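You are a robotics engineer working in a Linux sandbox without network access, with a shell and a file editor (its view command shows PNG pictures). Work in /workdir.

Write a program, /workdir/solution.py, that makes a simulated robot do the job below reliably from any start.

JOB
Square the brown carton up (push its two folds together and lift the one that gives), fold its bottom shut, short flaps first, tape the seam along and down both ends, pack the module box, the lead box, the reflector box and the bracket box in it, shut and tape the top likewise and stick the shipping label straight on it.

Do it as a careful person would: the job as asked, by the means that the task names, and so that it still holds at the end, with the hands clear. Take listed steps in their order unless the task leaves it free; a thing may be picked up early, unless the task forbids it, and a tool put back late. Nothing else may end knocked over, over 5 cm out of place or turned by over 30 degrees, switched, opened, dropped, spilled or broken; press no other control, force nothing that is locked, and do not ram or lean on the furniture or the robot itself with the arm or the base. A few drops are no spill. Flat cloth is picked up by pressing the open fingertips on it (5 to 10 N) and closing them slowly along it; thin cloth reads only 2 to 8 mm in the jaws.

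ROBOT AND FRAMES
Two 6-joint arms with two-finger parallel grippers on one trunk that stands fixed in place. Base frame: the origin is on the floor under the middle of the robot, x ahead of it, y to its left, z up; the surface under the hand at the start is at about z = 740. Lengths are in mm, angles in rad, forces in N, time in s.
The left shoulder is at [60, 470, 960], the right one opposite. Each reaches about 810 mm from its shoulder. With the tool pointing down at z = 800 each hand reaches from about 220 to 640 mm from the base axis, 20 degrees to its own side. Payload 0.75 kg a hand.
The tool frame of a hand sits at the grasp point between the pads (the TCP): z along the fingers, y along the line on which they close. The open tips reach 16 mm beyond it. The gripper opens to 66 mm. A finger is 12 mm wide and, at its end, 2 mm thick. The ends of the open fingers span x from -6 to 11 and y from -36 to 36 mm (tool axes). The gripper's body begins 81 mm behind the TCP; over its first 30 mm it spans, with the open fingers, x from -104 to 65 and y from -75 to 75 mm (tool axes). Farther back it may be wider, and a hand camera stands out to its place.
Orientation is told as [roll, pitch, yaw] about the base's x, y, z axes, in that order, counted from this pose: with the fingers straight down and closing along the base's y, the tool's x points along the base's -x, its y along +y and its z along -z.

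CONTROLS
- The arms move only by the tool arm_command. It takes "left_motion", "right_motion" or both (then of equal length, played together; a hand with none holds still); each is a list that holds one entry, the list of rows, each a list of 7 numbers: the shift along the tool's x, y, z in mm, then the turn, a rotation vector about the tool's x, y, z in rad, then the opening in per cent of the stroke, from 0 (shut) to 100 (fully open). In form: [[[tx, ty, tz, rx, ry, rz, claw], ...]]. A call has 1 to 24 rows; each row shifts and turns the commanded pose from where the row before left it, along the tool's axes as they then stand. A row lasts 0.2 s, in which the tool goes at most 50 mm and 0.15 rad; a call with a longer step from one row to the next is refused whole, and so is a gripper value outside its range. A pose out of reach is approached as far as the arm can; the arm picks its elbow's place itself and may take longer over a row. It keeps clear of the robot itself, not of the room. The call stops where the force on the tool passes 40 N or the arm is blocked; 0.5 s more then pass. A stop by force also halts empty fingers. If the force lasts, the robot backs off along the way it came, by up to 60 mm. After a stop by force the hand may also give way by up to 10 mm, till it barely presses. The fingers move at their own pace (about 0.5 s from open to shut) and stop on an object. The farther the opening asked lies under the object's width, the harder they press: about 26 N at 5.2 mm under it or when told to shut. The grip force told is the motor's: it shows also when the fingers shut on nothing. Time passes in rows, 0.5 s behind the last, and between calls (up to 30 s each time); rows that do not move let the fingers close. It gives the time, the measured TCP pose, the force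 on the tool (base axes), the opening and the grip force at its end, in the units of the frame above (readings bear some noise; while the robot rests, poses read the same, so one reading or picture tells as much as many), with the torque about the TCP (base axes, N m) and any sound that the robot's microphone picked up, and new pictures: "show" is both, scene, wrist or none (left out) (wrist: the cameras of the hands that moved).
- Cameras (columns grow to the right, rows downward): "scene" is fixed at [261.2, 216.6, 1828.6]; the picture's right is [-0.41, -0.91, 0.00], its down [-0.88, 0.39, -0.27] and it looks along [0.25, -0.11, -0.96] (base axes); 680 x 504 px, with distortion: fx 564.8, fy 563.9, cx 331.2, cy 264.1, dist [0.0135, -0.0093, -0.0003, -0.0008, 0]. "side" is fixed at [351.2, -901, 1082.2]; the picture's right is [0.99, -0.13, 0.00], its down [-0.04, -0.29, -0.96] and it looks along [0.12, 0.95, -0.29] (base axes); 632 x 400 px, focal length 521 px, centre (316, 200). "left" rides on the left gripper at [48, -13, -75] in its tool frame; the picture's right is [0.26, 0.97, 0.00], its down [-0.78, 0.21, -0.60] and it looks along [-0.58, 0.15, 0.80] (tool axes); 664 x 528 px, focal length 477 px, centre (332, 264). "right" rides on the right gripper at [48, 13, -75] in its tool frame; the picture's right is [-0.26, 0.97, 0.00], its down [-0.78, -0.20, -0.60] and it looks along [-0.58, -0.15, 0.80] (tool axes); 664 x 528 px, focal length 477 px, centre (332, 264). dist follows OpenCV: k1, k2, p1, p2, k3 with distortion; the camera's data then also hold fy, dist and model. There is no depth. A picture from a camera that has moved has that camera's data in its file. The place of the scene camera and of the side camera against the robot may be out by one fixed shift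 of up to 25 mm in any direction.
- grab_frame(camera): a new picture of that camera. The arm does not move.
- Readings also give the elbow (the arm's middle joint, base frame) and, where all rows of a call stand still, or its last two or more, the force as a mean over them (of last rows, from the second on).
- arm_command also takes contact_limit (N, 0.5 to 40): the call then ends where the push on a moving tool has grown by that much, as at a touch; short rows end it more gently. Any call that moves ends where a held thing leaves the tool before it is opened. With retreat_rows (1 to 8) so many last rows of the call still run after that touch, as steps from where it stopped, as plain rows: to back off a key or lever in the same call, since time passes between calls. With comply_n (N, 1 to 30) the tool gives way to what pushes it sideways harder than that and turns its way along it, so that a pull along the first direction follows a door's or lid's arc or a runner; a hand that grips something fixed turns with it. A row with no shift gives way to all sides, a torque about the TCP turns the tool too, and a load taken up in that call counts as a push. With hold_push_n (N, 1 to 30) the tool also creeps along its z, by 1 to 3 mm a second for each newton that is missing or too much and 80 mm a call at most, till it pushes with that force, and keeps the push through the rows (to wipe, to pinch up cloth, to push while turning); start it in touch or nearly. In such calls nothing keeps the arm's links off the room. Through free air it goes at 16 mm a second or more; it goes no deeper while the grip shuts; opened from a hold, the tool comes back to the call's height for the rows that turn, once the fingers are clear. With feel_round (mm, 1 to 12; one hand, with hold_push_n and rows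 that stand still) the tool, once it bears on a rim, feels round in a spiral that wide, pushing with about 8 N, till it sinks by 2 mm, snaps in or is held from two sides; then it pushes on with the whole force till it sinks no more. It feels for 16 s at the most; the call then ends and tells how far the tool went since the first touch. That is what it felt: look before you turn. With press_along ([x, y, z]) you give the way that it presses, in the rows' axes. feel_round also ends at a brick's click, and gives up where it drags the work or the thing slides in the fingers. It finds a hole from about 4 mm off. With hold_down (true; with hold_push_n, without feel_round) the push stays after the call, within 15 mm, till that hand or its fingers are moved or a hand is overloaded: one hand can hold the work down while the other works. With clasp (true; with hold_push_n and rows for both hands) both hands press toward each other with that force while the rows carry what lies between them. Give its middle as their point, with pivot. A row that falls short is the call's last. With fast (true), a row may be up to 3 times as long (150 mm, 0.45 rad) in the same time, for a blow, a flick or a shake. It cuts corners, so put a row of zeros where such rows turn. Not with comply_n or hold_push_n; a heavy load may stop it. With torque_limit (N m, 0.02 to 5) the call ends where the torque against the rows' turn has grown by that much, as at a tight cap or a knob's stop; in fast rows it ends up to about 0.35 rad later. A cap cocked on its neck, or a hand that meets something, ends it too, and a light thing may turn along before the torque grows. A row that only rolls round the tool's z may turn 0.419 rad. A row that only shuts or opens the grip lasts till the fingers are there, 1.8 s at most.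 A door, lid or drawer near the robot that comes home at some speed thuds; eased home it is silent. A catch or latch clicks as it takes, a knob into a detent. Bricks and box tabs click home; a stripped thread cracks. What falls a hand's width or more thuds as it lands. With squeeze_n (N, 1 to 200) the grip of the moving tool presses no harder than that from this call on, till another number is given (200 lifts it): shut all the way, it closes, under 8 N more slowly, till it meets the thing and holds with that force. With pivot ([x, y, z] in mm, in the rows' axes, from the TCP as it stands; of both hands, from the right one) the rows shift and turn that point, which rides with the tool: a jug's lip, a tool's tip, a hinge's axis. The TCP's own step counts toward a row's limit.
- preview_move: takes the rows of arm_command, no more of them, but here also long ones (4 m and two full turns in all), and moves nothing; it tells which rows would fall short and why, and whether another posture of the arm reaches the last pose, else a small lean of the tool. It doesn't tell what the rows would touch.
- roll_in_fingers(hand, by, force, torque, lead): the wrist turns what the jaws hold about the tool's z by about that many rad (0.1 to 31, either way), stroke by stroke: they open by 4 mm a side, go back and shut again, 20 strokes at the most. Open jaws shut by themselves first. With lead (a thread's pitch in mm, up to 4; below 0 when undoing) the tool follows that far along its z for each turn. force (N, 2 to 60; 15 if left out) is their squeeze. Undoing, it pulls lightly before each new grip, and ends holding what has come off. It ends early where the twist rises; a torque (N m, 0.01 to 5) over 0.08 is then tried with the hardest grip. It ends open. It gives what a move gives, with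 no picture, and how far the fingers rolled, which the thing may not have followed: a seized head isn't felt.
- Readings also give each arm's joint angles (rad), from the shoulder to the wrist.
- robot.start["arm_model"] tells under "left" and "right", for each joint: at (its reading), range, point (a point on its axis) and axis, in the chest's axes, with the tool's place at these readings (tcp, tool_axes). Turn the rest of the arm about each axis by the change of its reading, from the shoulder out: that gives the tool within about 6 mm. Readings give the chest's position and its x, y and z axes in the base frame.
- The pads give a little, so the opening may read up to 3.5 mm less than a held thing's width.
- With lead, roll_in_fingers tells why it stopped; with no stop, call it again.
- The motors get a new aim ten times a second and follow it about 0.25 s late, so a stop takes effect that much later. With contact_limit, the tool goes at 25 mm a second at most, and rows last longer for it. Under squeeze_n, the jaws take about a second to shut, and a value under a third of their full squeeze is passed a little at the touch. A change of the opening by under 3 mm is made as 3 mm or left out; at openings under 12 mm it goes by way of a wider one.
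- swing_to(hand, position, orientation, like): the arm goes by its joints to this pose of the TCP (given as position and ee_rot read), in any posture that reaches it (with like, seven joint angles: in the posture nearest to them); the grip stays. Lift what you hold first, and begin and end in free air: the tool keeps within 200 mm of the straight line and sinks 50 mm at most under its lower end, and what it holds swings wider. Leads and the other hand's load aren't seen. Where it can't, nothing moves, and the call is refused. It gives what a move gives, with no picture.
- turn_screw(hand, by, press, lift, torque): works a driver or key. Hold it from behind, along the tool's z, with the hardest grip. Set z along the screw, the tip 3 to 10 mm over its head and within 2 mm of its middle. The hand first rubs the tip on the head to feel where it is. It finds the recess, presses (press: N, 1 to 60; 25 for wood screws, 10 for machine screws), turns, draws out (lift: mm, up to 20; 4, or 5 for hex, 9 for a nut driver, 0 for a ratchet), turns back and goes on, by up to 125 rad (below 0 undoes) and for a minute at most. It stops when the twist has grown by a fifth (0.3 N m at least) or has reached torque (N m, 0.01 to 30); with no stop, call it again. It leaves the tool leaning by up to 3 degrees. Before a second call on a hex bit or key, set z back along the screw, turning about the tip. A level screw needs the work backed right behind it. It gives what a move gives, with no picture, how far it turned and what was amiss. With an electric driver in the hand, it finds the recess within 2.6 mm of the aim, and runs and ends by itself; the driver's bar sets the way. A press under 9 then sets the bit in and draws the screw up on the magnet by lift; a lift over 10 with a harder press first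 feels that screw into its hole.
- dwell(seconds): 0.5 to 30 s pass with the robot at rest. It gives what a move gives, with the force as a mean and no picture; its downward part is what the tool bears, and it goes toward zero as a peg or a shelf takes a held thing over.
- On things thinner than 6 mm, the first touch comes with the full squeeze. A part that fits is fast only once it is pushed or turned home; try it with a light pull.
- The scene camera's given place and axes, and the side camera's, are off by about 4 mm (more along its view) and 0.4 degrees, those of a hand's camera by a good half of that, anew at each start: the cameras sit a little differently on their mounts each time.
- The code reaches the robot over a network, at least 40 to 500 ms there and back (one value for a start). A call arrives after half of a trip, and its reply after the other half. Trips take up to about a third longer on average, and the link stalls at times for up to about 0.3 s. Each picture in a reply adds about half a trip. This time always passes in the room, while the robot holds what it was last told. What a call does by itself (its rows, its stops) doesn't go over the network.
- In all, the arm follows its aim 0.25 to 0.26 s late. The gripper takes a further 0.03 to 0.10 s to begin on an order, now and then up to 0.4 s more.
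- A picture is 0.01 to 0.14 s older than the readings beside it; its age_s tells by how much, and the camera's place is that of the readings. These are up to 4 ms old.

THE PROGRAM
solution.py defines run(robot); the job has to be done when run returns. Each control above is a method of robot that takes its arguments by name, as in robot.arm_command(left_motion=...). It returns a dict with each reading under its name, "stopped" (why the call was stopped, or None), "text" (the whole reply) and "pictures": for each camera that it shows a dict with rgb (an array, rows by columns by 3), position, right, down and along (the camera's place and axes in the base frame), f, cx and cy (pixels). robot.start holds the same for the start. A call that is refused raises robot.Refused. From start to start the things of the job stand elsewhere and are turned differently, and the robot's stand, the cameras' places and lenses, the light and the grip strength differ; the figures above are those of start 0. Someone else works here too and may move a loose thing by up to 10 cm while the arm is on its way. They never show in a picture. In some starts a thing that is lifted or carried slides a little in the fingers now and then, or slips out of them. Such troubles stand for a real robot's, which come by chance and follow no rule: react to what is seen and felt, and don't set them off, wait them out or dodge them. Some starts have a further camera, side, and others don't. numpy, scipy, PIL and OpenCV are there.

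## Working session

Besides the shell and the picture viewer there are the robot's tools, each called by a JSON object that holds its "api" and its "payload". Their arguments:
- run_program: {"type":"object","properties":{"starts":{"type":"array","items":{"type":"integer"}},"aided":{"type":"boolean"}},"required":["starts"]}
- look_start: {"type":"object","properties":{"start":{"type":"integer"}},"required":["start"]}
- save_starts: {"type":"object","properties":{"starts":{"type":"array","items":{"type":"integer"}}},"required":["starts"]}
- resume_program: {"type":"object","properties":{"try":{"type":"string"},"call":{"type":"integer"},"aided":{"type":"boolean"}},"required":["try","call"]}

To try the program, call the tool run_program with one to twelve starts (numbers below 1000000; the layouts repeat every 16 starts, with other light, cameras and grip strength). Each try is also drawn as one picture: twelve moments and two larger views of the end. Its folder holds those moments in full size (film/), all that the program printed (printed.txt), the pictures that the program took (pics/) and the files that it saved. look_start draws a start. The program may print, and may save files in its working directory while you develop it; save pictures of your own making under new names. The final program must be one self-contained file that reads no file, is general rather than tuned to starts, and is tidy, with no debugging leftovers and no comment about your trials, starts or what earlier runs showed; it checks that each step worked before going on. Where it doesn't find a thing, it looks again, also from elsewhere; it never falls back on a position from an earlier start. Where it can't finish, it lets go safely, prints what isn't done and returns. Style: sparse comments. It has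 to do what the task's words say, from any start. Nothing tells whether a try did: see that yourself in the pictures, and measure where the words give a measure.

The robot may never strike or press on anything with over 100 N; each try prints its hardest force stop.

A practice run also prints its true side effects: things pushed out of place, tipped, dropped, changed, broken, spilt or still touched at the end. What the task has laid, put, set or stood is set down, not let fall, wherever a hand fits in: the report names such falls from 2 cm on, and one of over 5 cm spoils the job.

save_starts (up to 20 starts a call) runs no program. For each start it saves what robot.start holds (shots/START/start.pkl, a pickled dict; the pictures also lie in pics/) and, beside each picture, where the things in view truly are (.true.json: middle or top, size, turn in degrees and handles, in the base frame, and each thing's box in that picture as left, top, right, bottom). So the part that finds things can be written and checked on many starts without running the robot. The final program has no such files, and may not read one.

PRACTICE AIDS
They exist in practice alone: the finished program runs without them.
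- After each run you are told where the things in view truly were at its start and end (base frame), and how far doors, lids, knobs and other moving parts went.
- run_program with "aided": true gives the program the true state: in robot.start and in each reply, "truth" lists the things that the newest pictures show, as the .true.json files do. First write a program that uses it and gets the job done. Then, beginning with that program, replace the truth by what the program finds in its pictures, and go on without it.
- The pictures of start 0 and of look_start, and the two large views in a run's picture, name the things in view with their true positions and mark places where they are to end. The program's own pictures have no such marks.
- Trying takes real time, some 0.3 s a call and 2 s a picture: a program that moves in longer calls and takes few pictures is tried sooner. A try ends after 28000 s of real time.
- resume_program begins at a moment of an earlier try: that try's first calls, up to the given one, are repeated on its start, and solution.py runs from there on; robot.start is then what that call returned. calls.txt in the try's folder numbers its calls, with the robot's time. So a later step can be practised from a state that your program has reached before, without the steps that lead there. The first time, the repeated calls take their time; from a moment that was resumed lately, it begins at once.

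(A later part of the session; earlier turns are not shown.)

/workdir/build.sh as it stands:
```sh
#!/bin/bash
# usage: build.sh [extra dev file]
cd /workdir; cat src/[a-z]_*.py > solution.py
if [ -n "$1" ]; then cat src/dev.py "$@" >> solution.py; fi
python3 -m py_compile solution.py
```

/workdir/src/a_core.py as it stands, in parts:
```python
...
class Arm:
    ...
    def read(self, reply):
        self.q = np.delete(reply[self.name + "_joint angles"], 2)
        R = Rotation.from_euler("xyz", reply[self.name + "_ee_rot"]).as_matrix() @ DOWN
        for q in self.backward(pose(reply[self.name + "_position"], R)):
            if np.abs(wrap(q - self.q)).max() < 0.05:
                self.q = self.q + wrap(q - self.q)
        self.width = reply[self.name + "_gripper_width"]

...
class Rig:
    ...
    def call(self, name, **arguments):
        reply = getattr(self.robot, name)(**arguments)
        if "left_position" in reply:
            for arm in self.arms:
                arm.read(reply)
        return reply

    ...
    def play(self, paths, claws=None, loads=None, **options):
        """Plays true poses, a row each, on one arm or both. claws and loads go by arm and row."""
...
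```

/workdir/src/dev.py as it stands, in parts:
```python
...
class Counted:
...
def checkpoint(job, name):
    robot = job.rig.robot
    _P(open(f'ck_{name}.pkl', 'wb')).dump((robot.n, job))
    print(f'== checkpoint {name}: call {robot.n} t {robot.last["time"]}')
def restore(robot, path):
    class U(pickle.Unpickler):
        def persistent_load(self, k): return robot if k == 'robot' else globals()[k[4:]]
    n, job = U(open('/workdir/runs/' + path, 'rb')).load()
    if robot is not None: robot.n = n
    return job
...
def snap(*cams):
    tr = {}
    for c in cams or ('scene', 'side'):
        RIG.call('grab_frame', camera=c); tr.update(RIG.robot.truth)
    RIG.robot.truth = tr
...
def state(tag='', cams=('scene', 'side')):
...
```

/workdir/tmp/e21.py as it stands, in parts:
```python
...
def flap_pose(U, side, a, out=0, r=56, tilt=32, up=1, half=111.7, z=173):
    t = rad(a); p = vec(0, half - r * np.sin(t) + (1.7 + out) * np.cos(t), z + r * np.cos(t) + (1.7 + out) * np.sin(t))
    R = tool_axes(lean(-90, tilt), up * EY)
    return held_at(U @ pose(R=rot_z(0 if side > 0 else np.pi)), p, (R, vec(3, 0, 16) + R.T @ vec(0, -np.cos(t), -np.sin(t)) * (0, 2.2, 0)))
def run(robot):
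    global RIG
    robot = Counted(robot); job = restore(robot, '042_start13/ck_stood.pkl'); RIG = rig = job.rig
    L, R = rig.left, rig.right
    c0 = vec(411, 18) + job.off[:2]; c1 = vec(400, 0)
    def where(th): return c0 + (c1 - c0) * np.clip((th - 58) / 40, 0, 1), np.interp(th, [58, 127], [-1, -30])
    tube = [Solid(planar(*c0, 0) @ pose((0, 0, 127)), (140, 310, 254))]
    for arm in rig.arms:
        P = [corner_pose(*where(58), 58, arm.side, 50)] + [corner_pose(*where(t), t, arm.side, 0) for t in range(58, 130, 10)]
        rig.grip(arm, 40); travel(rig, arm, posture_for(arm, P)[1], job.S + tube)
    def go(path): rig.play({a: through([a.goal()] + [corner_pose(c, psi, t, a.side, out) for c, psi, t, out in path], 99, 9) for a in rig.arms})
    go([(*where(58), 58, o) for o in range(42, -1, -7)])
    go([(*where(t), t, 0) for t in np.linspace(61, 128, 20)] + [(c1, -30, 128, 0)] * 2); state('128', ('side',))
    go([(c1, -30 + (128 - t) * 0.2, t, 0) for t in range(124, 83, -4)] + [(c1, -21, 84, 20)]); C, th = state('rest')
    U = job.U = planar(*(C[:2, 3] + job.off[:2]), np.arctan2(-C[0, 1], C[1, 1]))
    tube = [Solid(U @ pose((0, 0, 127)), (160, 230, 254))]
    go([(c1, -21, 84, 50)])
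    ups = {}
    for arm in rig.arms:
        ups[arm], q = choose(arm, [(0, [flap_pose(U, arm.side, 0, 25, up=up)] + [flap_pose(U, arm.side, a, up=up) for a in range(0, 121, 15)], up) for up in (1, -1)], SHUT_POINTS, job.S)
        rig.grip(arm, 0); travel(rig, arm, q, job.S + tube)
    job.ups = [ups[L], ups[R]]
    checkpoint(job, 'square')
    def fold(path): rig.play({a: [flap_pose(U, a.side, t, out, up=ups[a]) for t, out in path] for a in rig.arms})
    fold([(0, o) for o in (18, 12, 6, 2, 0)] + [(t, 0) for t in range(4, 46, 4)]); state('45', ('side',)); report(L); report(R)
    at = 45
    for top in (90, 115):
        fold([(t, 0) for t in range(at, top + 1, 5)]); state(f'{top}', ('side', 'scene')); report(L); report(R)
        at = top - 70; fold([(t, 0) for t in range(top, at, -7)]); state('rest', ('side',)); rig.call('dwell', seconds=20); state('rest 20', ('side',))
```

```bash
cd /workdir
python3 - <<'E'
s=open('/workdir/tmp/e21.py').read()
a=s.index("def run(")
open('/workdir/tmp/common.py','w').write(s[:a])
E
cat > tmp/e22.py <<'E'
def run(robot):
    global RIG
    robot = Counted(robot); job = restore(robot, '044_start13/ck_square.pkl'); RIG = rig = job.rig
    L, R = rig.left, rig.right; U = job.U; ups = dict(zip(rig.arms, job.ups))
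    def fold(path): rig.play({a: [flap_pose(U, a.side, t, out, up=ups[a], tilt=np.interp(t, [90, 150], [32, 12]), r=np.interp(t, [90, 150], [56, 50])) for t, out in path] for a in rig.arms})
    fold([(0, o) for o in (18, 12, 6, 2, 0)]); at = 0
    for top, wait in ((100, 0), (100, 30), (125, 0), (140, 0), (140, 0), (140, 30)):
        fold([(t, 0) for t in range(at, top + 1, 5)])
        if wait: rig.call('dwell', seconds=wait)
        state(f'{top} {wait}', ('side',) if wait or top < 140 else ('side', 'left', 'scene'))
        at = 40; fold([(t, 0) for t in range(top, at, -10)]); state('   rest', ('side',))
    snap('scene', 'left')
    checkpoint(job, 'short')
E
./build.sh tmp/common.py tmp/e22.py;  python3 tmp/dry.py
```

```text
dry ok
```

{"api": "resume_program", "payload": {"try": "044_start13", "call": 160, "aided": true}}

```text
start 13: the program ran to its end; ended at 328 s after 33 calls; force stops 0; side effects: none; picture: runs/045_start13/film.png
truly, at the start (base frame, mm): brown carton middle [425.0, 55.0, 742.0], turned -90.0 degrees; module box middle [305.0, 272.0, 758.0], turned -105.0 degrees; brown carton inside top [380.0, 55.0, 818.0], turned -90.0 degrees; lead box middle [445.0, 244.0, 755.0], turned 174.0 degrees; reflector box middle [401.0, 463.0, 751.0], turned 10.0 degrees; bracket box middle [419.0, -461.0, 756.0], turned 79.0 degrees; shipping label middle [555.0, 270.0, 815.0], turned -90.0 degrees; brown carton back bottom flap middle [336.0, -95.0, 751.0], turned to 0.0 degrees (shut 90.0, open 0.0); brown carton front bottom flap middle [336.0, 55.0, 742.0], turned to 0.0 degrees (shut 90.0, open 0.0); brown carton right bottom flap middle [340.0, -130.0, 744.0], turned to -0.0 degrees (shut 90.0, open 0.0);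 brown carton left bottom flap middle [340.0, 90.0, 748.0], turned to 0.0 degrees (shut 90.0, open 0.0); label feeder middle [581.0, 270.0, 777.0], turned -90.0 degrees; brown carton back wall middle [425.0, -95.0, 751.0], turned to 178.0 degrees (shut 90.0, open 0.0); brown carton right wall middle [425.0, -130.0, 744.0], turned to 2.0 degrees (shut 90.0, open 0.0); brown carton left wall middle [425.0, 90.0, 748.0], turned to 2.0 degrees (shut 90.0, open 0.0); brown carton back top flap middle [514.0, -95.0, 751.0], turned to 0.0 degrees (shut 90.0, open 0.0)
truly, at the end (base frame, mm): brown carton middle [331.0, 34.0, 866.0], turned -112.0 degrees; module box middle [305.0, 272.0, 758.0], turned -105.0 degrees; brown carton inside top [402.0, 5.0, 911.0], turned -112.0 degrees; lead box middle [445.0, 244.0, 755.0], turned 174.0 degrees; reflector box middle [401.0, 463.0, 751.0], turned 10.0 degrees; bracket box middle [419.0, -461.0, 756.0], turned 79.0 degrees; shipping label middle [555.0, 270.0, 815.0], turned -90.0 degrees; brown carton left bottom flap middle [427.0, 72.0, 920.0], turned to 80.0 degrees (shut 90.0, open 0.0); brown carton right bottom flap middle [374.0, -67.0, 918.0], turned to 82.6 degrees (shut 90.0, open 0.0); brown carton right wall middle [359.0, -102.0, 866.0], turned to 87.4 degrees (shut 90.0, open 0.0); brown carton left wall middle [443.0, 106.0, 866.0], turned to 87.4 degrees (shut 90.0, open 0.0); brown carton front bottom flap middle [330.0, 34.0, 955.0], turned to -1.2 degrees (shut 90.0, open 0.0); brown carton back bottom flap middle [472.0, -30.0, 955.0], turned to -1.4 degrees (shut 90.0, open 0.0); brown carton back wall middle [471.0, -30.0, 866.0], turned to 92.6 degrees (shut 90.0, open 0.0); brown carton right top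 flap middle [359.0, -101.0, 782.0], turned to 0.3 degrees (shut 90.0, open 0.0); brown carton left top flap middle [443.0, 107.0, 782.0], turned to -1.1 degrees (shut 90.0, open 0.0)
truly, parts that move: brown carton back bottom flap turns from 90 (shut) to 0 (open) degrees: 0 at the start, -1.5 to 0.6 on the way, -1.4 at the end; brown carton front bottom flap turns from 90 (shut) to 0 (open) degrees: 0 at the start, -1.3 to 0.3 on the way, -1.2 at the end; brown carton right bottom flap turns from 90 (shut) to 0 (open) degrees: -0 at the start, -0 to 137.4 on the way, 82.6 at the end; brown carton left bottom flap turns from 90 (shut) to 0 (open) degrees: 0 at the start, 0 to 132.4 on the way, 80 at the end; brown carton back wall turns from 90 (shut) to 0 (open) degrees: 178 at the start, 52.9 to 178 on the way, 92.6 at the end; brown carton right wall turns from 90 (shut) to 0 (open) degrees: 2 at the start, 2 to 127.1 on the way, 87.4 at the end; brown carton left wall turns from 90 (shut) to 0 (open) degrees: 2 at the start, 2 to 127.1 on the way, 87.4 at the end; brown carton back top flap turns from 90 (shut) to 0 (open) degrees: 0 at the start, 0 to 0.5 on the way, 0.5 at the end
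100 0 [163] mid [400.    2.3 866.3] axis [   0    0 -100] yaw -22 th 87 bb=-1 fb=-0 lb=93 lt=-1 rb=97 rt=0
   rest [165] mid [399.8   2.  866.3] axis [   0    0 -100] yaw -22 th 87 bb=-1 fb=-0 lb=50 lt=-1 rb=51 rt=0
100 30 [168] mid [400.1   2.  866.3] axis [   0    0 -100] yaw -22 th 87 bb=-2 fb=-1 lb=97 lt=-1 rb=99 rt=0
   rest [170] mid [400.    2.4 866.3] axis [   0    0 -100] yaw -22 th 87 bb=-2 fb=-1 lb=57 lt=-1 rb=59 rt=0
125 0 [172] mid [400.1   2.4 866.3] axis [   0    0 -100] yaw -22 th 87 bb=-1 fb=-1 lb=117 lt=-1 rb=120 rt=0
   rest [174] mid [400.3   2.2 866.3] axis [   0    0 -100] yaw -22 th 87 bb=-1 fb=-1 lb=64 lt=-1 rb=65 rt=0
140 0 [178] mid [400.1   2.5 866.3] axis [   0    0 -100] yaw -22 th 87 bb=-1 fb=-1 ft=1 lb=131 lt=-1 rb=136 rt=0
   rest [180] mid [400.1   2.5 866.3] axis [   0    0 -100] yaw -22 th 87 bb=-1 bt=0 fb=-1 lb=72 rb=74 rt=0
140 0 [184] mid [400.1   2.5 866.3] axis [   0    0 -100] yaw -22 th 88 bb=-1 fb=-1 ft=1 lb=130 rb=136 rt=0
   rest [186] mid [400.    2.4 866.3] axis [   0    0 -100] yaw -22 th 87 bb=-1 fb=-1 ft=1 lb=74 rb=78 rt=0
140 30 [189] mid [401.    2.  866.3] axis [   0    0 -100] yaw -22 th 87 bb=-1 fb=-1 ft=1 lb=132 rb=137 rt=0
   rest [191] mid [401.    2.  866.3] axis [   0    0 -100] yaw -22 th 87 bb=-1 fb=-1 ft=1 lb=80 rb=83 rt=0
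== checkpoint short: call 193 t 327.5
```

```bash
cd /workdir; ls; ls src tmp; wc -l src/*; cat build.sh
```

```text
__pycache__
build.sh
pics
runs
shots
solution.py
src
start0
tmp
src:
a_core.py
b_vision.py
c_calib.py
d_room.py
dev.py
e_square.py
kin.py

tmp:
005_start1.pkl
005_start13.pkl
005_start17.pkl
a.png
c0.png
c1.png
c10.png
c11.png
c12.png
c13.png
c14.png
c15.png
c16.png
c17.png
c18.png
c19.png
c2.png
c20.png
c21.png
c22.png
c23.png
c24.png
c25.png
c26.png
c27.png
c28.png
c29.png
c3.png
c30.png
c31.png
c32.png
c33.png
c34.png
c35.png
c36.png
c37.png
c38.png
c39.png
c4.png
c40.png
c41.png
c42.png
c43.png
c44.png
c5.png
c6.png
c7.png
c8.png
c9.png
calib1.py
calib2.py
common.py
dry.py
e1.py
e10.py
e11.py
e12.py
e13.py
e14.py
e15.py
e16.py
e17.py
e18.py
e19.py
e2.py
e20.py
e21.py
e22.py
e3.py
e4.py
e5.py
e6.py
e7.py
e8.py
e9.py
fr.py
fr2.py
lib.py
m.png
m.py
mont.png
mont.py
t.py
t1.py
t2.py
t3.py
truecam.py
  350 src/a_core.py
   90 src/b_vision.py
  158 src/c_calib.py
  182 src/d_room.py
  100 src/dev.py
  103 src/e_square.py
   45 src/kin.py
 1028 total
#!/bin/bash
# usage: build.sh [extra dev file]
cd /workdir; cat src/[a-z]_*.py > solution.py
if [ -n "$1" ]; then cat src/dev.py "$@" >> solution.py; fi
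python3 -m py_compile solution.py
```

```bash
cd /workdir; cat src/a_core.py
```

```text
"""Squares up, tapes, packs, shuts and labels the shipping carton with two soft arms."""
import cv2
import numpy as np
from scipy.ndimage import gaussian_filter1d
from scipy.optimize import least_squares
from scipy.spatial.transform import Rotation

TABLE = 740.0
EX, EY, EZ = np.eye(3)
DOWN = np.diag([-1.0, 1.0, -1.0])
rad = np.radians


class Failed(Exception):
    """A step could not be done."""


# ---------------------------------------------------------------- geometry

def vec(*values):
    return np.array(values, float)


def unit(v):
    return np.asarray(v, float) / np.linalg.norm(v)


def wrap(angle, period=2 * np.pi):
    return (angle + period / 2) % period - period / 2


def rot_x(a):
    c, s = np.cos(a), np.sin(a)
    return np.array([[1, 0, 0], [0, c, -s], [0, s, c]])


def rot_y(a):
    c, s = np.cos(a), np.sin(a)
    return np.array([[c, 0, s], [0, 1, 0], [-s, 0, c]])


def rot_z(a):
    c, s = np.cos(a), np.sin(a)
    return np.array([[c, -s, 0], [s, c, 0], [0, 0, 1]])


def from_rotvec(v):
    return cv2.Rodrigues(np.array(v, float))[0]


def to_rotvec(R):
    return Rotation.from_matrix(R).as_rotvec()


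def pose(p=(0, 0, 0), R=np.eye(3)):
    T = np.eye(4)
    T[:3, :3], T[:3, 3] = R, p
    return T


def inv(T):
    return pose(-T[:3, :3].T @ T[:3, 3], T[:3, :3].T)


def apply(T, points):
    return np.asarray(points, float) @ T[:3, :3].T + T[:3, 3]


def shifted(T, d):
    return pose(T[:3, 3] + d, T[:3, :3])


def nudged(T, x):
    """T moved by x[:3] and turned about its own origin by x[3:], both in base axes."""
    return pose(T[:3, 3] + x[:3], from_rotvec(x[3:6]) @ T[:3, :3])


def planar(x, y, yaw, z=TABLE):
    return pose((x, y, z), rot_z(yaw))


def heading(T):
    return np.arctan2(T[1, 0], T[0, 0])


def blend(A, B, t):
    turn = to_rotvec(A[:3, :3].T @ B[:3, :3])
    return pose(A[:3, 3] + t * (B[:3, 3] - A[:3, 3]), A[:3, :3] @ from_rotvec(t * turn))


def apart(A, B):
    return np.linalg.norm(A[:3, 3] - B[:3, 3]), np.linalg.norm(to_rotvec(A[:3, :3].T @ B[:3, :3]))


def tool_axes(along, across):
    """Tool orientation with the fingers along `along`, closing as near along `across` as can be."""
    z = unit(along)
    x = unit(np.cross(across, z))
    return np.column_stack([x, np.cross(z, x), z])


def line(A, B, step=20.0, turn=0.09):
    """Poses from A (left out) to B."""
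    d, a = apart(A, B)
    n = max(1, int(np.ceil(max(d / step, a / turn))))
    return [blend(A, B, (k + 1) / n) for k in range(n)]


def through(poses, step=20.0, turn=0.09):
    return [T for A, B in zip(poses, poses[1:]) for T in line(A, B, step, turn)]


# ---------------------------------------------------------------- arms

UPPER, FORE, HAND, CRANK = 305.9, 300.0, 199.7, 0.1974
LOW = vec(-3.054, -1.815, 0.035, -3.054, -1.832, -3.054)
HIGH = vec(3.054, 1.221, 3.106, 3.054, 2.199, 3.054)
STROKE = 66.0
# mass (kg) of upper arm, forearm, wrist and hand
MASSES = (0.8, 0.85, 0.15, 0.75)
# joint stiffness in N m per rad
STIFFNESS = vec(155, 210, 300, 80, 120, 30)


def margin(q):
    return min((q - LOW).min(), (HIGH - q).min())


class Arm:
    """Kinematics of one arm, its calibration, and what it was last told."""

    def __init__(self, name, start):
        self.name = name
        self.side = 1 if name == "left" else -1
        model = start["arm_model"][name]
        self.shoulder = vec(*model["point"][1]) + start["chest position"]
        self.calibrate(np.zeros(18))
        self.read(start)
        self.q = np.delete(model["at"], 2)
        self.aim, self.way, self.trim = self.q.copy(), np.zeros(6), np.zeros(6)
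        self.told = self.forward(self.q)
        self.claw = 100.0
        self.mount = inv(self.told) @ camera_pose(start["pictures"][name])

    def calibrate(self, x):
        """x: joint zeros, shift and turn of the arm's foot, shift and turn of its camera."""
        self.zero = x[:6]
        self.foot = pose(self.shoulder + x[6:9], from_rotvec(x[9:12])) @ pose(-self.shoulder)
        self.lens = pose(x[12:15], from_rotvec(x[15:18]))

    def read(self, reply):
        self.q = np.delete(reply[self.name + "_joint angles"], 2)
        R = Rotation.from_euler("xyz", reply[self.name + "_ee_rot"]).as_matrix() @ DOWN
        for q in self.backward(pose(reply[self.name + "_position"], R)):
            if np.abs(wrap(q - self.q)).max() < 0.05:
                self.q = self.q + wrap(q - self.q)
        self.width = reply[self.name + "_gripper_width"]

    def links(self, q):
        """Joint axes, elbow, wrist and tool orientation of the nominal arm."""
        m = -self.side
        A = rot_z(m * q[0])
        B = A @ rot_y(q[1] + q[2])
        C = B @ rot_z(m * q[3])
        R = C @ rot_y(q[4]) @ rot_z(m * q[5])
        elbow = self.shoulder + UPPER * (A @ rot_y(q[1] + CRANK))[:, 2]
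        axes = np.array([m * EZ, A[:, 1], A[:, 1], m * B[:, 2], C[:, 1], m * R[:, 2]])
        return axes, elbow, elbow + FORE * B[:, 2], R

    def forward(self, q):
        _, _, wrist, R = self.links(q)
        return pose(wrist + HAND * R[:, 2], R)

    def backward(self, T):
        m = -self.side
        d = T[:3, 3] - HAND * T[:3, 2] - self.shoulder
        c = (d @ d - UPPER ** 2 - FORE ** 2) / (2 * UPPER * FORE)
        if abs(c) > 1:
            return []
        bend = np.arccos(c)
        lean = np.arctan2(np.hypot(d[0], d[1]), d[2]) - np.arctan2(FORE * np.sin(bend), UPPER + FORE * c)
        yaw = np.arctan2(d[1], d[0])
        M = (rot_z(yaw) @ rot_y(lean + bend)).T @ T[:3, :3]
        return [vec(m * yaw, lean - CRANK, bend + CRANK, m * np.arctan2(s * M[1, 2], s * M[0, 2]),
                    s * np.arccos(np.clip(M[2, 2], -1, 1)), m * np.arctan2(s * M[2, 1], -s * M[2, 0]))
                for s in (1, -1)]

    def place(self, q=None):
        """True pose of the tool at these joint readings."""
        return self.foot @ self.forward((self.q if q is None else q) + self.zero)

    def goal(self):
        return self.place(self.aim)

    def postures(self, T):
        return [q - self.zero for q in self.backward(inv(self.foot) @ T)]

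    def solve(self, T, near):
        """The joint readings for a true pose that go on from `near`; None if out of reach."""
        found = [near + wrap(q - near) for q in self.postures(T)]
        return min(found, key=lambda q: np.abs(q - near).sum()) if found else None

    def torque(self, q, force, point, first=5):
        """Joint torques (N m) from a force at a point carried by joint `first`."""
        axes, elbow, wrist, _ = self.links(q)
        centres = np.array([self.shoulder, self.shoulder, elbow, wrist, wrist, wrist])
        t = (axes * np.cross(point - centres, force)).sum(1) / 1000
        t[first + 1:] = 0
        return t

    def lag(self, q, way):
        """How far each joint rests from its command, by gravity and by friction against `way`."""
        _, elbow, wrist, R = self.links(q)
        centres = (0.3 * self.shoulder + 0.7 * elbow, 0.4 * elbow + 0.6 * wrist,
                   wrist + 40 * R[:, 2], wrist + R @ (-12, 0, 100))
        t = sum(self.torque(q, -9.81 * m * EZ, c, j) for m, c, j in zip(MASSES, centres, (1, 2, 4, 5)))
        sag = vec(0, 0.23 + 0.145 * t[1], 0.25, 0.57 * t[3], 0.47 * t[4], 0)
        return rad(sag - way * vec(0.19, 0.51 + 0.078 * t[1], 0.52, 0.2, 0.25, 0.22))

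    def command_for(self, q, load=()):
        """Takes q as the next aim and gives the pose to tell; load lists (force, point in the tool)."""
        self.way = np.clip(self.way + (q - self.aim) / rad(0.07), -1, 1)
        self.aim = q
        T = self.forward(q)
        bend = sum(self.torque(q, f, apply(T, p)) for f, p in load) / STIFFNESS
        told = q - self.lag(q, self.way) - bend + self.trim
        return np.clip(told, LOW + vec(0, 0, CRANK + 0.03, 0, 0, 0), HIGH)


def camera_pose(picture):
    return pose(picture["position"], Rotation.from_matrix(
        np.column_stack([picture["right"], picture["down"], picture["along"]])).as_matrix())


class Rig:
    """Moves the arms along true poses and takes calibrated pictures."""

    def __init__(self, robot):
        self.robot = robot
        self.left, self.right = Arm("left", robot.start), Arm("right", robot.start)
        self.arms = (self.left, self.right)
        self.loads = {arm.name: () for arm in self.arms}
        self.scene_error = np.zeros(6)
        self.white = {}

    def call(self, name, **arguments):
        reply = getattr(self.robot, name)(**arguments)
        if "left_position" in reply:
            for arm in self.arms:
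                arm.read(reply)
        return reply

    def swing(self, arm, q):
        """A move through free air to these joint readings."""
        before = arm.aim, arm.way, arm.trim
        arm.trim = np.zeros(6)
        told = arm.command_for(q, self.loads[arm.name])
        T = arm.forward(told)
        try:
            reply = self.call("swing_to", hand=arm.name, position=T[:3, 3].tolist(),
                              orientation=Rotation.from_matrix(T[:3, :3] @ DOWN).as_euler("xyz").tolist(),
                              like=np.insert(told, 2, 0).tolist())
        except self.robot.Refused:
            arm.aim, arm.way, arm.trim = before
            return False
        arm.told = T
        if reply["stopped"]:
            self.resume(arm)
        return not reply["stopped"]

    def resume(self, arm):
        """After a stop, the command lies where the tool has got to."""
        arm.aim, arm.way, arm.trim = arm.q.copy(), np.zeros(6), np.zeros(6)
        arm.told = arm.forward(arm.q)

    def play(self, paths, claws=None, loads=None, **options):
        """Plays true poses, a row each, on one arm or both. claws and loads go by arm and row."""
        n = max(len(path) for path in paths.values())
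        told = {}
        for arm, path in paths.items():
            qs = [arm.aim]
            for T in list(path) + [path[-1]] * (n - len(path)):
                q = arm.solve(T, qs[-1])
                if q is None or margin(q) < -0.03:
                    raise Failed(f"the {arm.name} hand cannot reach {T[:3, 3].round()}")
                qs.append(q)
            told[arm] = qs[1:]
        for arm, qs in told.items():
            extra = (loads or {}).get(arm, [()] * n)
            told[arm] = [arm.forward(arm.command_for(q, tuple(self.loads[arm.name]) + tuple(e)))
                         for q, e in zip(qs, extra)]
        rows = {arm: [] for arm in paths}
        for k in range(n):
            steps = [apart(arm.told, told[arm][k]) for arm in paths]
            parts = max(1, int(np.ceil(max(max(d / 48, a / 0.145) for d, a in steps))))
            for arm in paths:
                begin = arm.told
                if claws and arm in claws:
                    arm.claw = float(claws[arm][min(k, len(claws[arm]) - 1)])
                for j in range(parts):
                    T = blend(begin, told[arm][k], (j + 1) / parts)
                    D = inv(arm.told) @ T
                    rows[arm].append([*D[:3, 3].tolist(), *to_rotvec(D[:3, :3]).tolist(), arm.claw])
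                    arm.told = T
        total = len(next(iter(rows.values())))
        size = int(np.ceil(total / np.ceil(total / 24)))
        for k in range(0, total, size):
            reply = self.call("arm_command", **{arm.name + "_motion": [r[k:k + size]] for arm, r in rows.items()},
                              **options)
            if reply["stopped"]:
                print("stopped:", reply["stopped"])
                for arm in paths:
                    self.resume(arm)
                return False
        return True

    def move(self, arm, *poses, step=25.0, turn=0.1, claw=None):
        path = through([arm.goal(), *poses], step, turn)
        return self.play({arm: path}, None if claw is None else {arm: [claw]})

    def grip(self, arm, opening, **options):
        """Opens or shuts the fingers to so many mm and gives the width they come to."""
        arm.claw = float(np.clip(100 * opening / STROKE, 0, 100))
        self.call("arm_command", **{arm.name + "_motion": [[[0, 0, 0, 0, 0, 0, arm.claw]] * 3]}, **options)
        return arm.width

    def settle(self, *arms, within=1.5, rounds=3):
        """Trims the commands till the free arms rest on their aims."""
        for _ in range(rounds):
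            off = [arm for arm in arms if apart(arm.place(), arm.goal())[0] > within]
            if not off:
                break
            for arm in off:
                error = arm.aim - arm.q
                arm.trim = arm.trim + np.clip(error, -0.06, 0.06) * np.abs(arm.way)
                arm.way = np.where(np.abs(error) > rad(0.04), np.sign(error), arm.way)
            self.play({arm: [arm.goal()] for arm in off})

    def look(self, arm=None):
        """A picture from an arm's camera or, with no arm, from the scene camera."""
        name = arm.name if arm else "scene"
        picture = self.call("grab_frame", camera=name)["pictures"][name]
        view = View(picture, self.white.get(name))
        if arm:
            view.q = arm.solve(arm.foot @ view.T @ inv(arm.mount), arm.q)
            view.q = arm.q if view.q is None else view.q + arm.zero
            view.T = arm.place(view.q) @ arm.lens @ arm.mount
        else:
            view.T = nudged(view.T, self.scene_error)
        return view
```

```bash
cd /workdir; cat src/b_vision.py src/c_calib.py
```

```text
# ---------------------------------------------------------------- pictures

class View:
    """A picture with its camera."""

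    def __init__(self, picture, white=None):
        self.rgb = np.asarray(picture["rgb"], np.float32) * (np.float32(1) if white is None else np.float32(white))
        self.T = camera_pose(picture)
        self.focal = vec(picture["f"], picture.get("fy", picture["f"]))
        self.centre = vec(picture["cx"], picture["cy"])
        self.dist = picture.get("dist")
        self.q = None

    def project(self, points, T=None):
        Q = apply(inv(self.T if T is None else T), points)
        u = Q[..., :2] / np.maximum(Q[..., 2:], 1.0)
        if self.dist is not None:
            k1, k2, p1, p2, k3 = self.dist
            x, y = u[..., :1], u[..., 1:]
            r = np.minimum(x * x + y * y, 1.5)
            u = u * (1 + r * (k1 + r * (k2 + r * k3))) + np.concatenate(
                [2 * p1 * x * y + p2 * (r + 2 * x * x), p1 * (r + 2 * y * y) + 2 * p2 * x * y], -1)
        return u * self.focal + self.centre

    def rays(self, pixels):
        u = (np.asarray(pixels, float) - self.centre) / self.focal
        if self.dist is not None:
            u = cv2.undistortPoints(u.reshape(-1, 1, 2), np.eye(3), np.asarray(self.dist, float)).reshape(u.shape)
        return np.concatenate([u, np.ones_like(u[..., :1])], -1) @ self.T[:3, :3].T

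    def on_plane(self, pixels, z):
        d = self.rays(pixels)
        return self.T[:3, 3] + d * (z - self.T[2, 3]) / d[..., 2:]

    def sample(self, image, pixels, outside=0):
        g = np.clip(pixels, -9, 9000).astype(np.float32)
        return cv2.remap(image, g[..., 0], g[..., 1], cv2.INTER_LINEAR, borderValue=outside)

    def flatten(self, frame, xs, ys, image=None):
        """The picture as it falls on the frame's xy plane; rows go with xs, columns with ys."""
        X, Y = np.meshgrid(xs, ys, indexing="ij")
        return self.sample(self.rgb if image is None else image,
                           self.project(apply(frame, np.stack([X, Y, 0 * X], -1))))

    def warmth(self):
        return (self.rgb[..., 0] - self.rgb[..., 2]) / (self.rgb.sum(2) + 40)

    def brightness(self):
        return np.log(self.rgb.sum(2) + 30)

    def fingers(self):
        """Where the robot's own dark parts fill the picture."""
        dark = (self.rgb.sum(2) < 190) & (np.abs(self.warmth()) < 0.1)
        dark = cv2.morphologyEx(dark.astype(np.uint8), cv2.MORPH_OPEN, np.ones((15, 15)))
        return cv2.dilate(dark, np.ones((9, 9))).astype(np.float32)


def outline(segments, spacing):
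    """Points, directions and kinds along (from, to, kind) segments."""
    P, D, K = [], [], []
    for a, b, kind in segments:
        a, b = vec(*a), vec(*b)
        n = max(2, int(np.linalg.norm(b - a) / spacing) + 1)
        P.append(np.linspace(a, b, n))
        D += [unit(b - a)] * n
        K += [kind] * n
    return np.vstack(P), np.array(D), np.array(K)


def search(view, T, P, D, reach, score, hidden):
    """Seeks the best score across each point's line. Gives which were found, where, and the normals."""
    u = view.project(P, T)
    t = view.project(P + D, T) - u
    t /= np.linalg.norm(t, axis=1, keepdims=True) + 1e-9
    n = np.column_stack([t[:, 1], -t[:, 0]])
    s = np.arange(-reach - 8, reach + 9)
    grid = u[:, None] + n[:, None] * s[None, :, None]

    def profile(image, outside=0):
        return np.mean([view.sample(image, grid + k * t[:, None], outside) for k in (-3, -1.5, 0, 1.5, 3)], 0)

    value = score(profile)
    value[cv2.dilate((profile(hidden, 1) > 0).astype(np.uint8), np.ones((1, 5))) > 0] = 0
    value[:, :8] = value[:, -8:] = 0
    i = value.argmax(1).clip(1, len(s) - 2)
    a, b, c = (value[np.arange(len(P)), i + k] for k in (-1, 0, 1))
    offset = s[i] + 0.5 * (a - c) / (a - 2 * b + c - 1e-9)
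    return (b > 1) & (a > 0) & (c > 0), u + n * offset[:, None], n


# ---------------------------------------------------------------- calibration on the flat carton

LENGTH, WIDTH, HEIGHT, FLAP = 220.0, 150.0, 101.0, 76.0
RIM, CREASE = 0, 1


def flat_outline():
    """Rims and creases of the flat carton, from the middle of the wall that it lies on."""
    segments = []
    for s in (1, -1):
        for a, b, kind in [((126.5, -250, 11.5), (126.5, -50, 11.5), RIM), ((126.5, -30, 3), (126.5, 100, 3), RIM),
                           ((120, 107.3, 5), (58, 107.3, 5), RIM), ((58, -257, 11.5), (120, -257, 11.5), RIM),
                           ((42, 110, 6), (8, 110, 6), RIM), ((8, -260.4, 11.5), (42, -260.4, 11.5), RIM),
                           ((56, -40, 11), (116, -40, 11), CREASE), ((8, -40, 11), (40, -40, 11), CREASE),
                           ((50.5, -250, 12), (50.5, -50, 12), CREASE), ((47, -30, 11), (47, 100, 7), CREASE)]:
            a, b = vec(*a) * (s, 1, 1), vec(*b) * (s, 1, 1)
            segments.append((a, b, kind) if s > 0 else (b, a, kind))
    return outline(segments, 14)


FLAT = flat_outline()
FLAT_MIDDLE = vec(0, -75, 8)


def match_flat(view, frame, reaches):
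    """Fits the camera to the flat carton at `frame`. Gives the matched points and how well they fit."""
    P, D, kinds = apply(frame, FLAT[0]), FLAT[1] @ frame[:3, :3].T, FLAT[2]
    warmth, brightness, hidden = view.warmth(), view.brightness(), view.fingers()
    blur = np.clip(2.2 * view.focal[0] / np.linalg.norm(view.T[:3, 3] - frame[:3, 3]), 1.5, 3)

    def score(profile):
        rim = gaussian_filter1d(profile(warmth), 1.5, axis=1, order=1) / 0.02
        crease = gaussian_filter1d(profile(brightness), blur, axis=1, order=2) / 0.0008
        return np.where(kinds[:, None] == RIM, rim, crease)

    x = np.zeros(6)
    for reach in reaches:
        ok, found, n = search(view, nudged(view.T, x), P, D, reach, score, hidden)
        ok &= (kinds == RIM) | (reach < 20)
        if ok.sum() < 20:
            return None
        fit = least_squares(lambda v: np.r_[((view.project(P[ok], nudged(view.T, v)) - found[ok]) * n[ok]).sum(1),
                                            v[:3] / (30 if reach < 20 else 8), v[3:] * 10],
                            x, loss="soft_l1", f_scale=max(1, reach / 10))
        x = fit.x
    good = np.abs(fit.fun[:-6]) < 1.5
    if good.sum() < 70 or good.mean() < 0.75:
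        return None
    return FLAT[0][ok][good], found[ok][good], n[ok][good]


def spot_flat(view):
    """The flat carton's frame, roughly, from the scene camera."""
    cell = 4.0
    xs, ys = np.arange(60, 860, cell), np.arange(-560, 560, cell)
    rgb = view.flatten(pose((0, 0, TABLE + 8)), xs, ys)
    total = rgb.sum(2) + 1
    warm = (rgb[..., 0] - rgb[..., 2]) / total
    green = (rgb[..., 1] - rgb[..., 2]) / total
    card = ((warm > 0.11) & (warm < 0.36) & (green > 0.3 * warm) & (green < 0.75 * warm) & (total > 130))
    card = card.astype(np.float32)
    g = np.arange(-62, 63) * cell
    best = (0, None)
    for yaw in rad(np.arange(-44, 45, 2)):
        u = np.abs(g[:, None] * np.cos(yaw) + g[None] * np.sin(yaw))
        v = np.abs(-g[:, None] * np.sin(yaw) + g[None] * np.cos(yaw))
        inner = (u < 126) & (v < 185)
        kernel = (inner * 2.0 - ((u < 146) & (v < 205))).astype(np.float32) / inner.sum()
        match = cv2.filter2D(card, -1, kernel, borderType=cv2.BORDER_CONSTANT)
        i, j = np.unravel_index(match.argmax(), match.shape)
        if match[i, j] > best[0]:
            best = (match[i, j], planar(xs[i], ys[j], yaw) @ pose((0, -FLAT_MIDDLE[1], 0)))
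    return best[1] if best[0] > 0.55 else None


def aim_camera(arm, eye, target, spin):
    """The tool pose that puts the arm's camera at `eye`, looking at `target`."""
    along = unit(target - eye)
    right = unit(np.cross(vec(np.cos(spin), np.sin(spin), 0), along))
    return pose(eye, np.column_stack([right, np.cross(along, right), along])) @ inv(arm.mount)


def survey_postures(arm, frame, count):
    """Postures that show the flat carton and differ as much as they can."""
    rng = np.random.default_rng(1)
    middle = apply(frame, FLAT_MIDDLE)
    found = []
    for _ in range(4000):
        eye = middle + (rng.uniform(-170, 70), arm.side * rng.uniform(-100, 290), rng.uniform(220, 400))
        T = aim_camera(arm, eye, middle, rng.uniform(-np.pi, np.pi))
        if T[2, 3] < 900 or T[2, 2] > -0.45 or np.linalg.norm(eye - middle) < 310:
            continue
        body = apply(T, [(-104, 0, -110), (0, 0, -200), (0, 0, 0)])
        if body[:, 0].min() < 230 or body[:, 0].max() > middle[0] + 130:
            continue
        found += [q for q in arm.postures(T) if margin(q) > 0.2 and q[2] > 0.55 and abs(q[3]) < 1.45 and q[4] > 0.3]
    if len(found) < count:
        raise Failed("the carton lies out of the hands' sight")
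    found = np.array(found)
    scaled = (found - found.mean(0)) / found.std(0)
    chosen = [np.linalg.norm(scaled, axis=1).argmax()]
    while len(chosen) < count:
        chosen.append(np.linalg.norm(scaled[:, None] - scaled[chosen], axis=2).min(1).argmax())
    return sorted(found[chosen], key=lambda q: q[5])


def adjust(rig, scene, shots, frames):
    """Solves for both arms' errors, the scene camera's and the carton's frames from all matches."""
    arm_spread = np.r_[rad([1.2, 1, 1, 3, 3, 4]), [5] * 3, rad([0.6] * 3), [2] * 3, rad([0.3] * 3)]
    spread = np.r_[arm_spread, arm_spread, [14] * 3, rad([0.45] * 3), [300, 300, 1] * len(frames)]

    def unpack(v):
        x = v * spread
        for k, arm in enumerate(rig.arms):
            arm.calibrate(x[18 * k:18 * k + 18])
        return x[36:42], [nudged(F, np.r_[d[:2], 0, 0, 0, d[2]]) for F, d in zip(frames, x[42:].reshape(-1, 3))]

    def misses(v):
        error, placed = unpack(v)
        out = []
        for arm, view, k, (P, found, n) in shots:
            T = arm.place(view.q) @ arm.lens @ arm.mount if arm else nudged(scene, error)
            out.append(((view.project(apply(placed[k], P), T) - found) * n).sum(1))
        return out

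    v = least_squares(lambda v: np.concatenate([0.4 * m for m in misses(v)] + [v]), np.zeros(len(spread)),
                      loss="soft_l1", f_scale=1.0, max_nfev=25).x
    spreads = [float(np.sqrt(np.mean(m ** 2))) for m in misses(v)]
    rig.scene_error, placed = unpack(v)
    return placed, spreads


def park(rig, arm):
    T = pose((210, 660 * arm.side, 1080), DOWN)
    return rig.swing(arm, min(arm.postures(T), key=lambda q: abs(q[3])))


def calibrate(rig):
    """Calibrates arms and cameras on the flat carton and gives its frame."""
    for arm in rig.arms:
        park(rig, arm)
    view = rig.look()
    scene = view.T
    frame = spot_flat(view)
    shots = [(None, view, 0, match_flat(view, frame, (14, 8, 5, 4)))]
    for arm in rig.arms:
        for q in survey_postures(arm, frame, 8):
            if rig.swing(arm, q):
                rig.call("dwell", seconds=0.5)
                view = rig.look(arm)
                match = match_flat(view, frame, (80, 50, 30, 16, 8, 6))
                if match:
                    shots.append((arm, view, 0, match))
        park(rig, arm)
    (frame,), _ = adjust(rig, scene, shots, [frame])
    return frame
```

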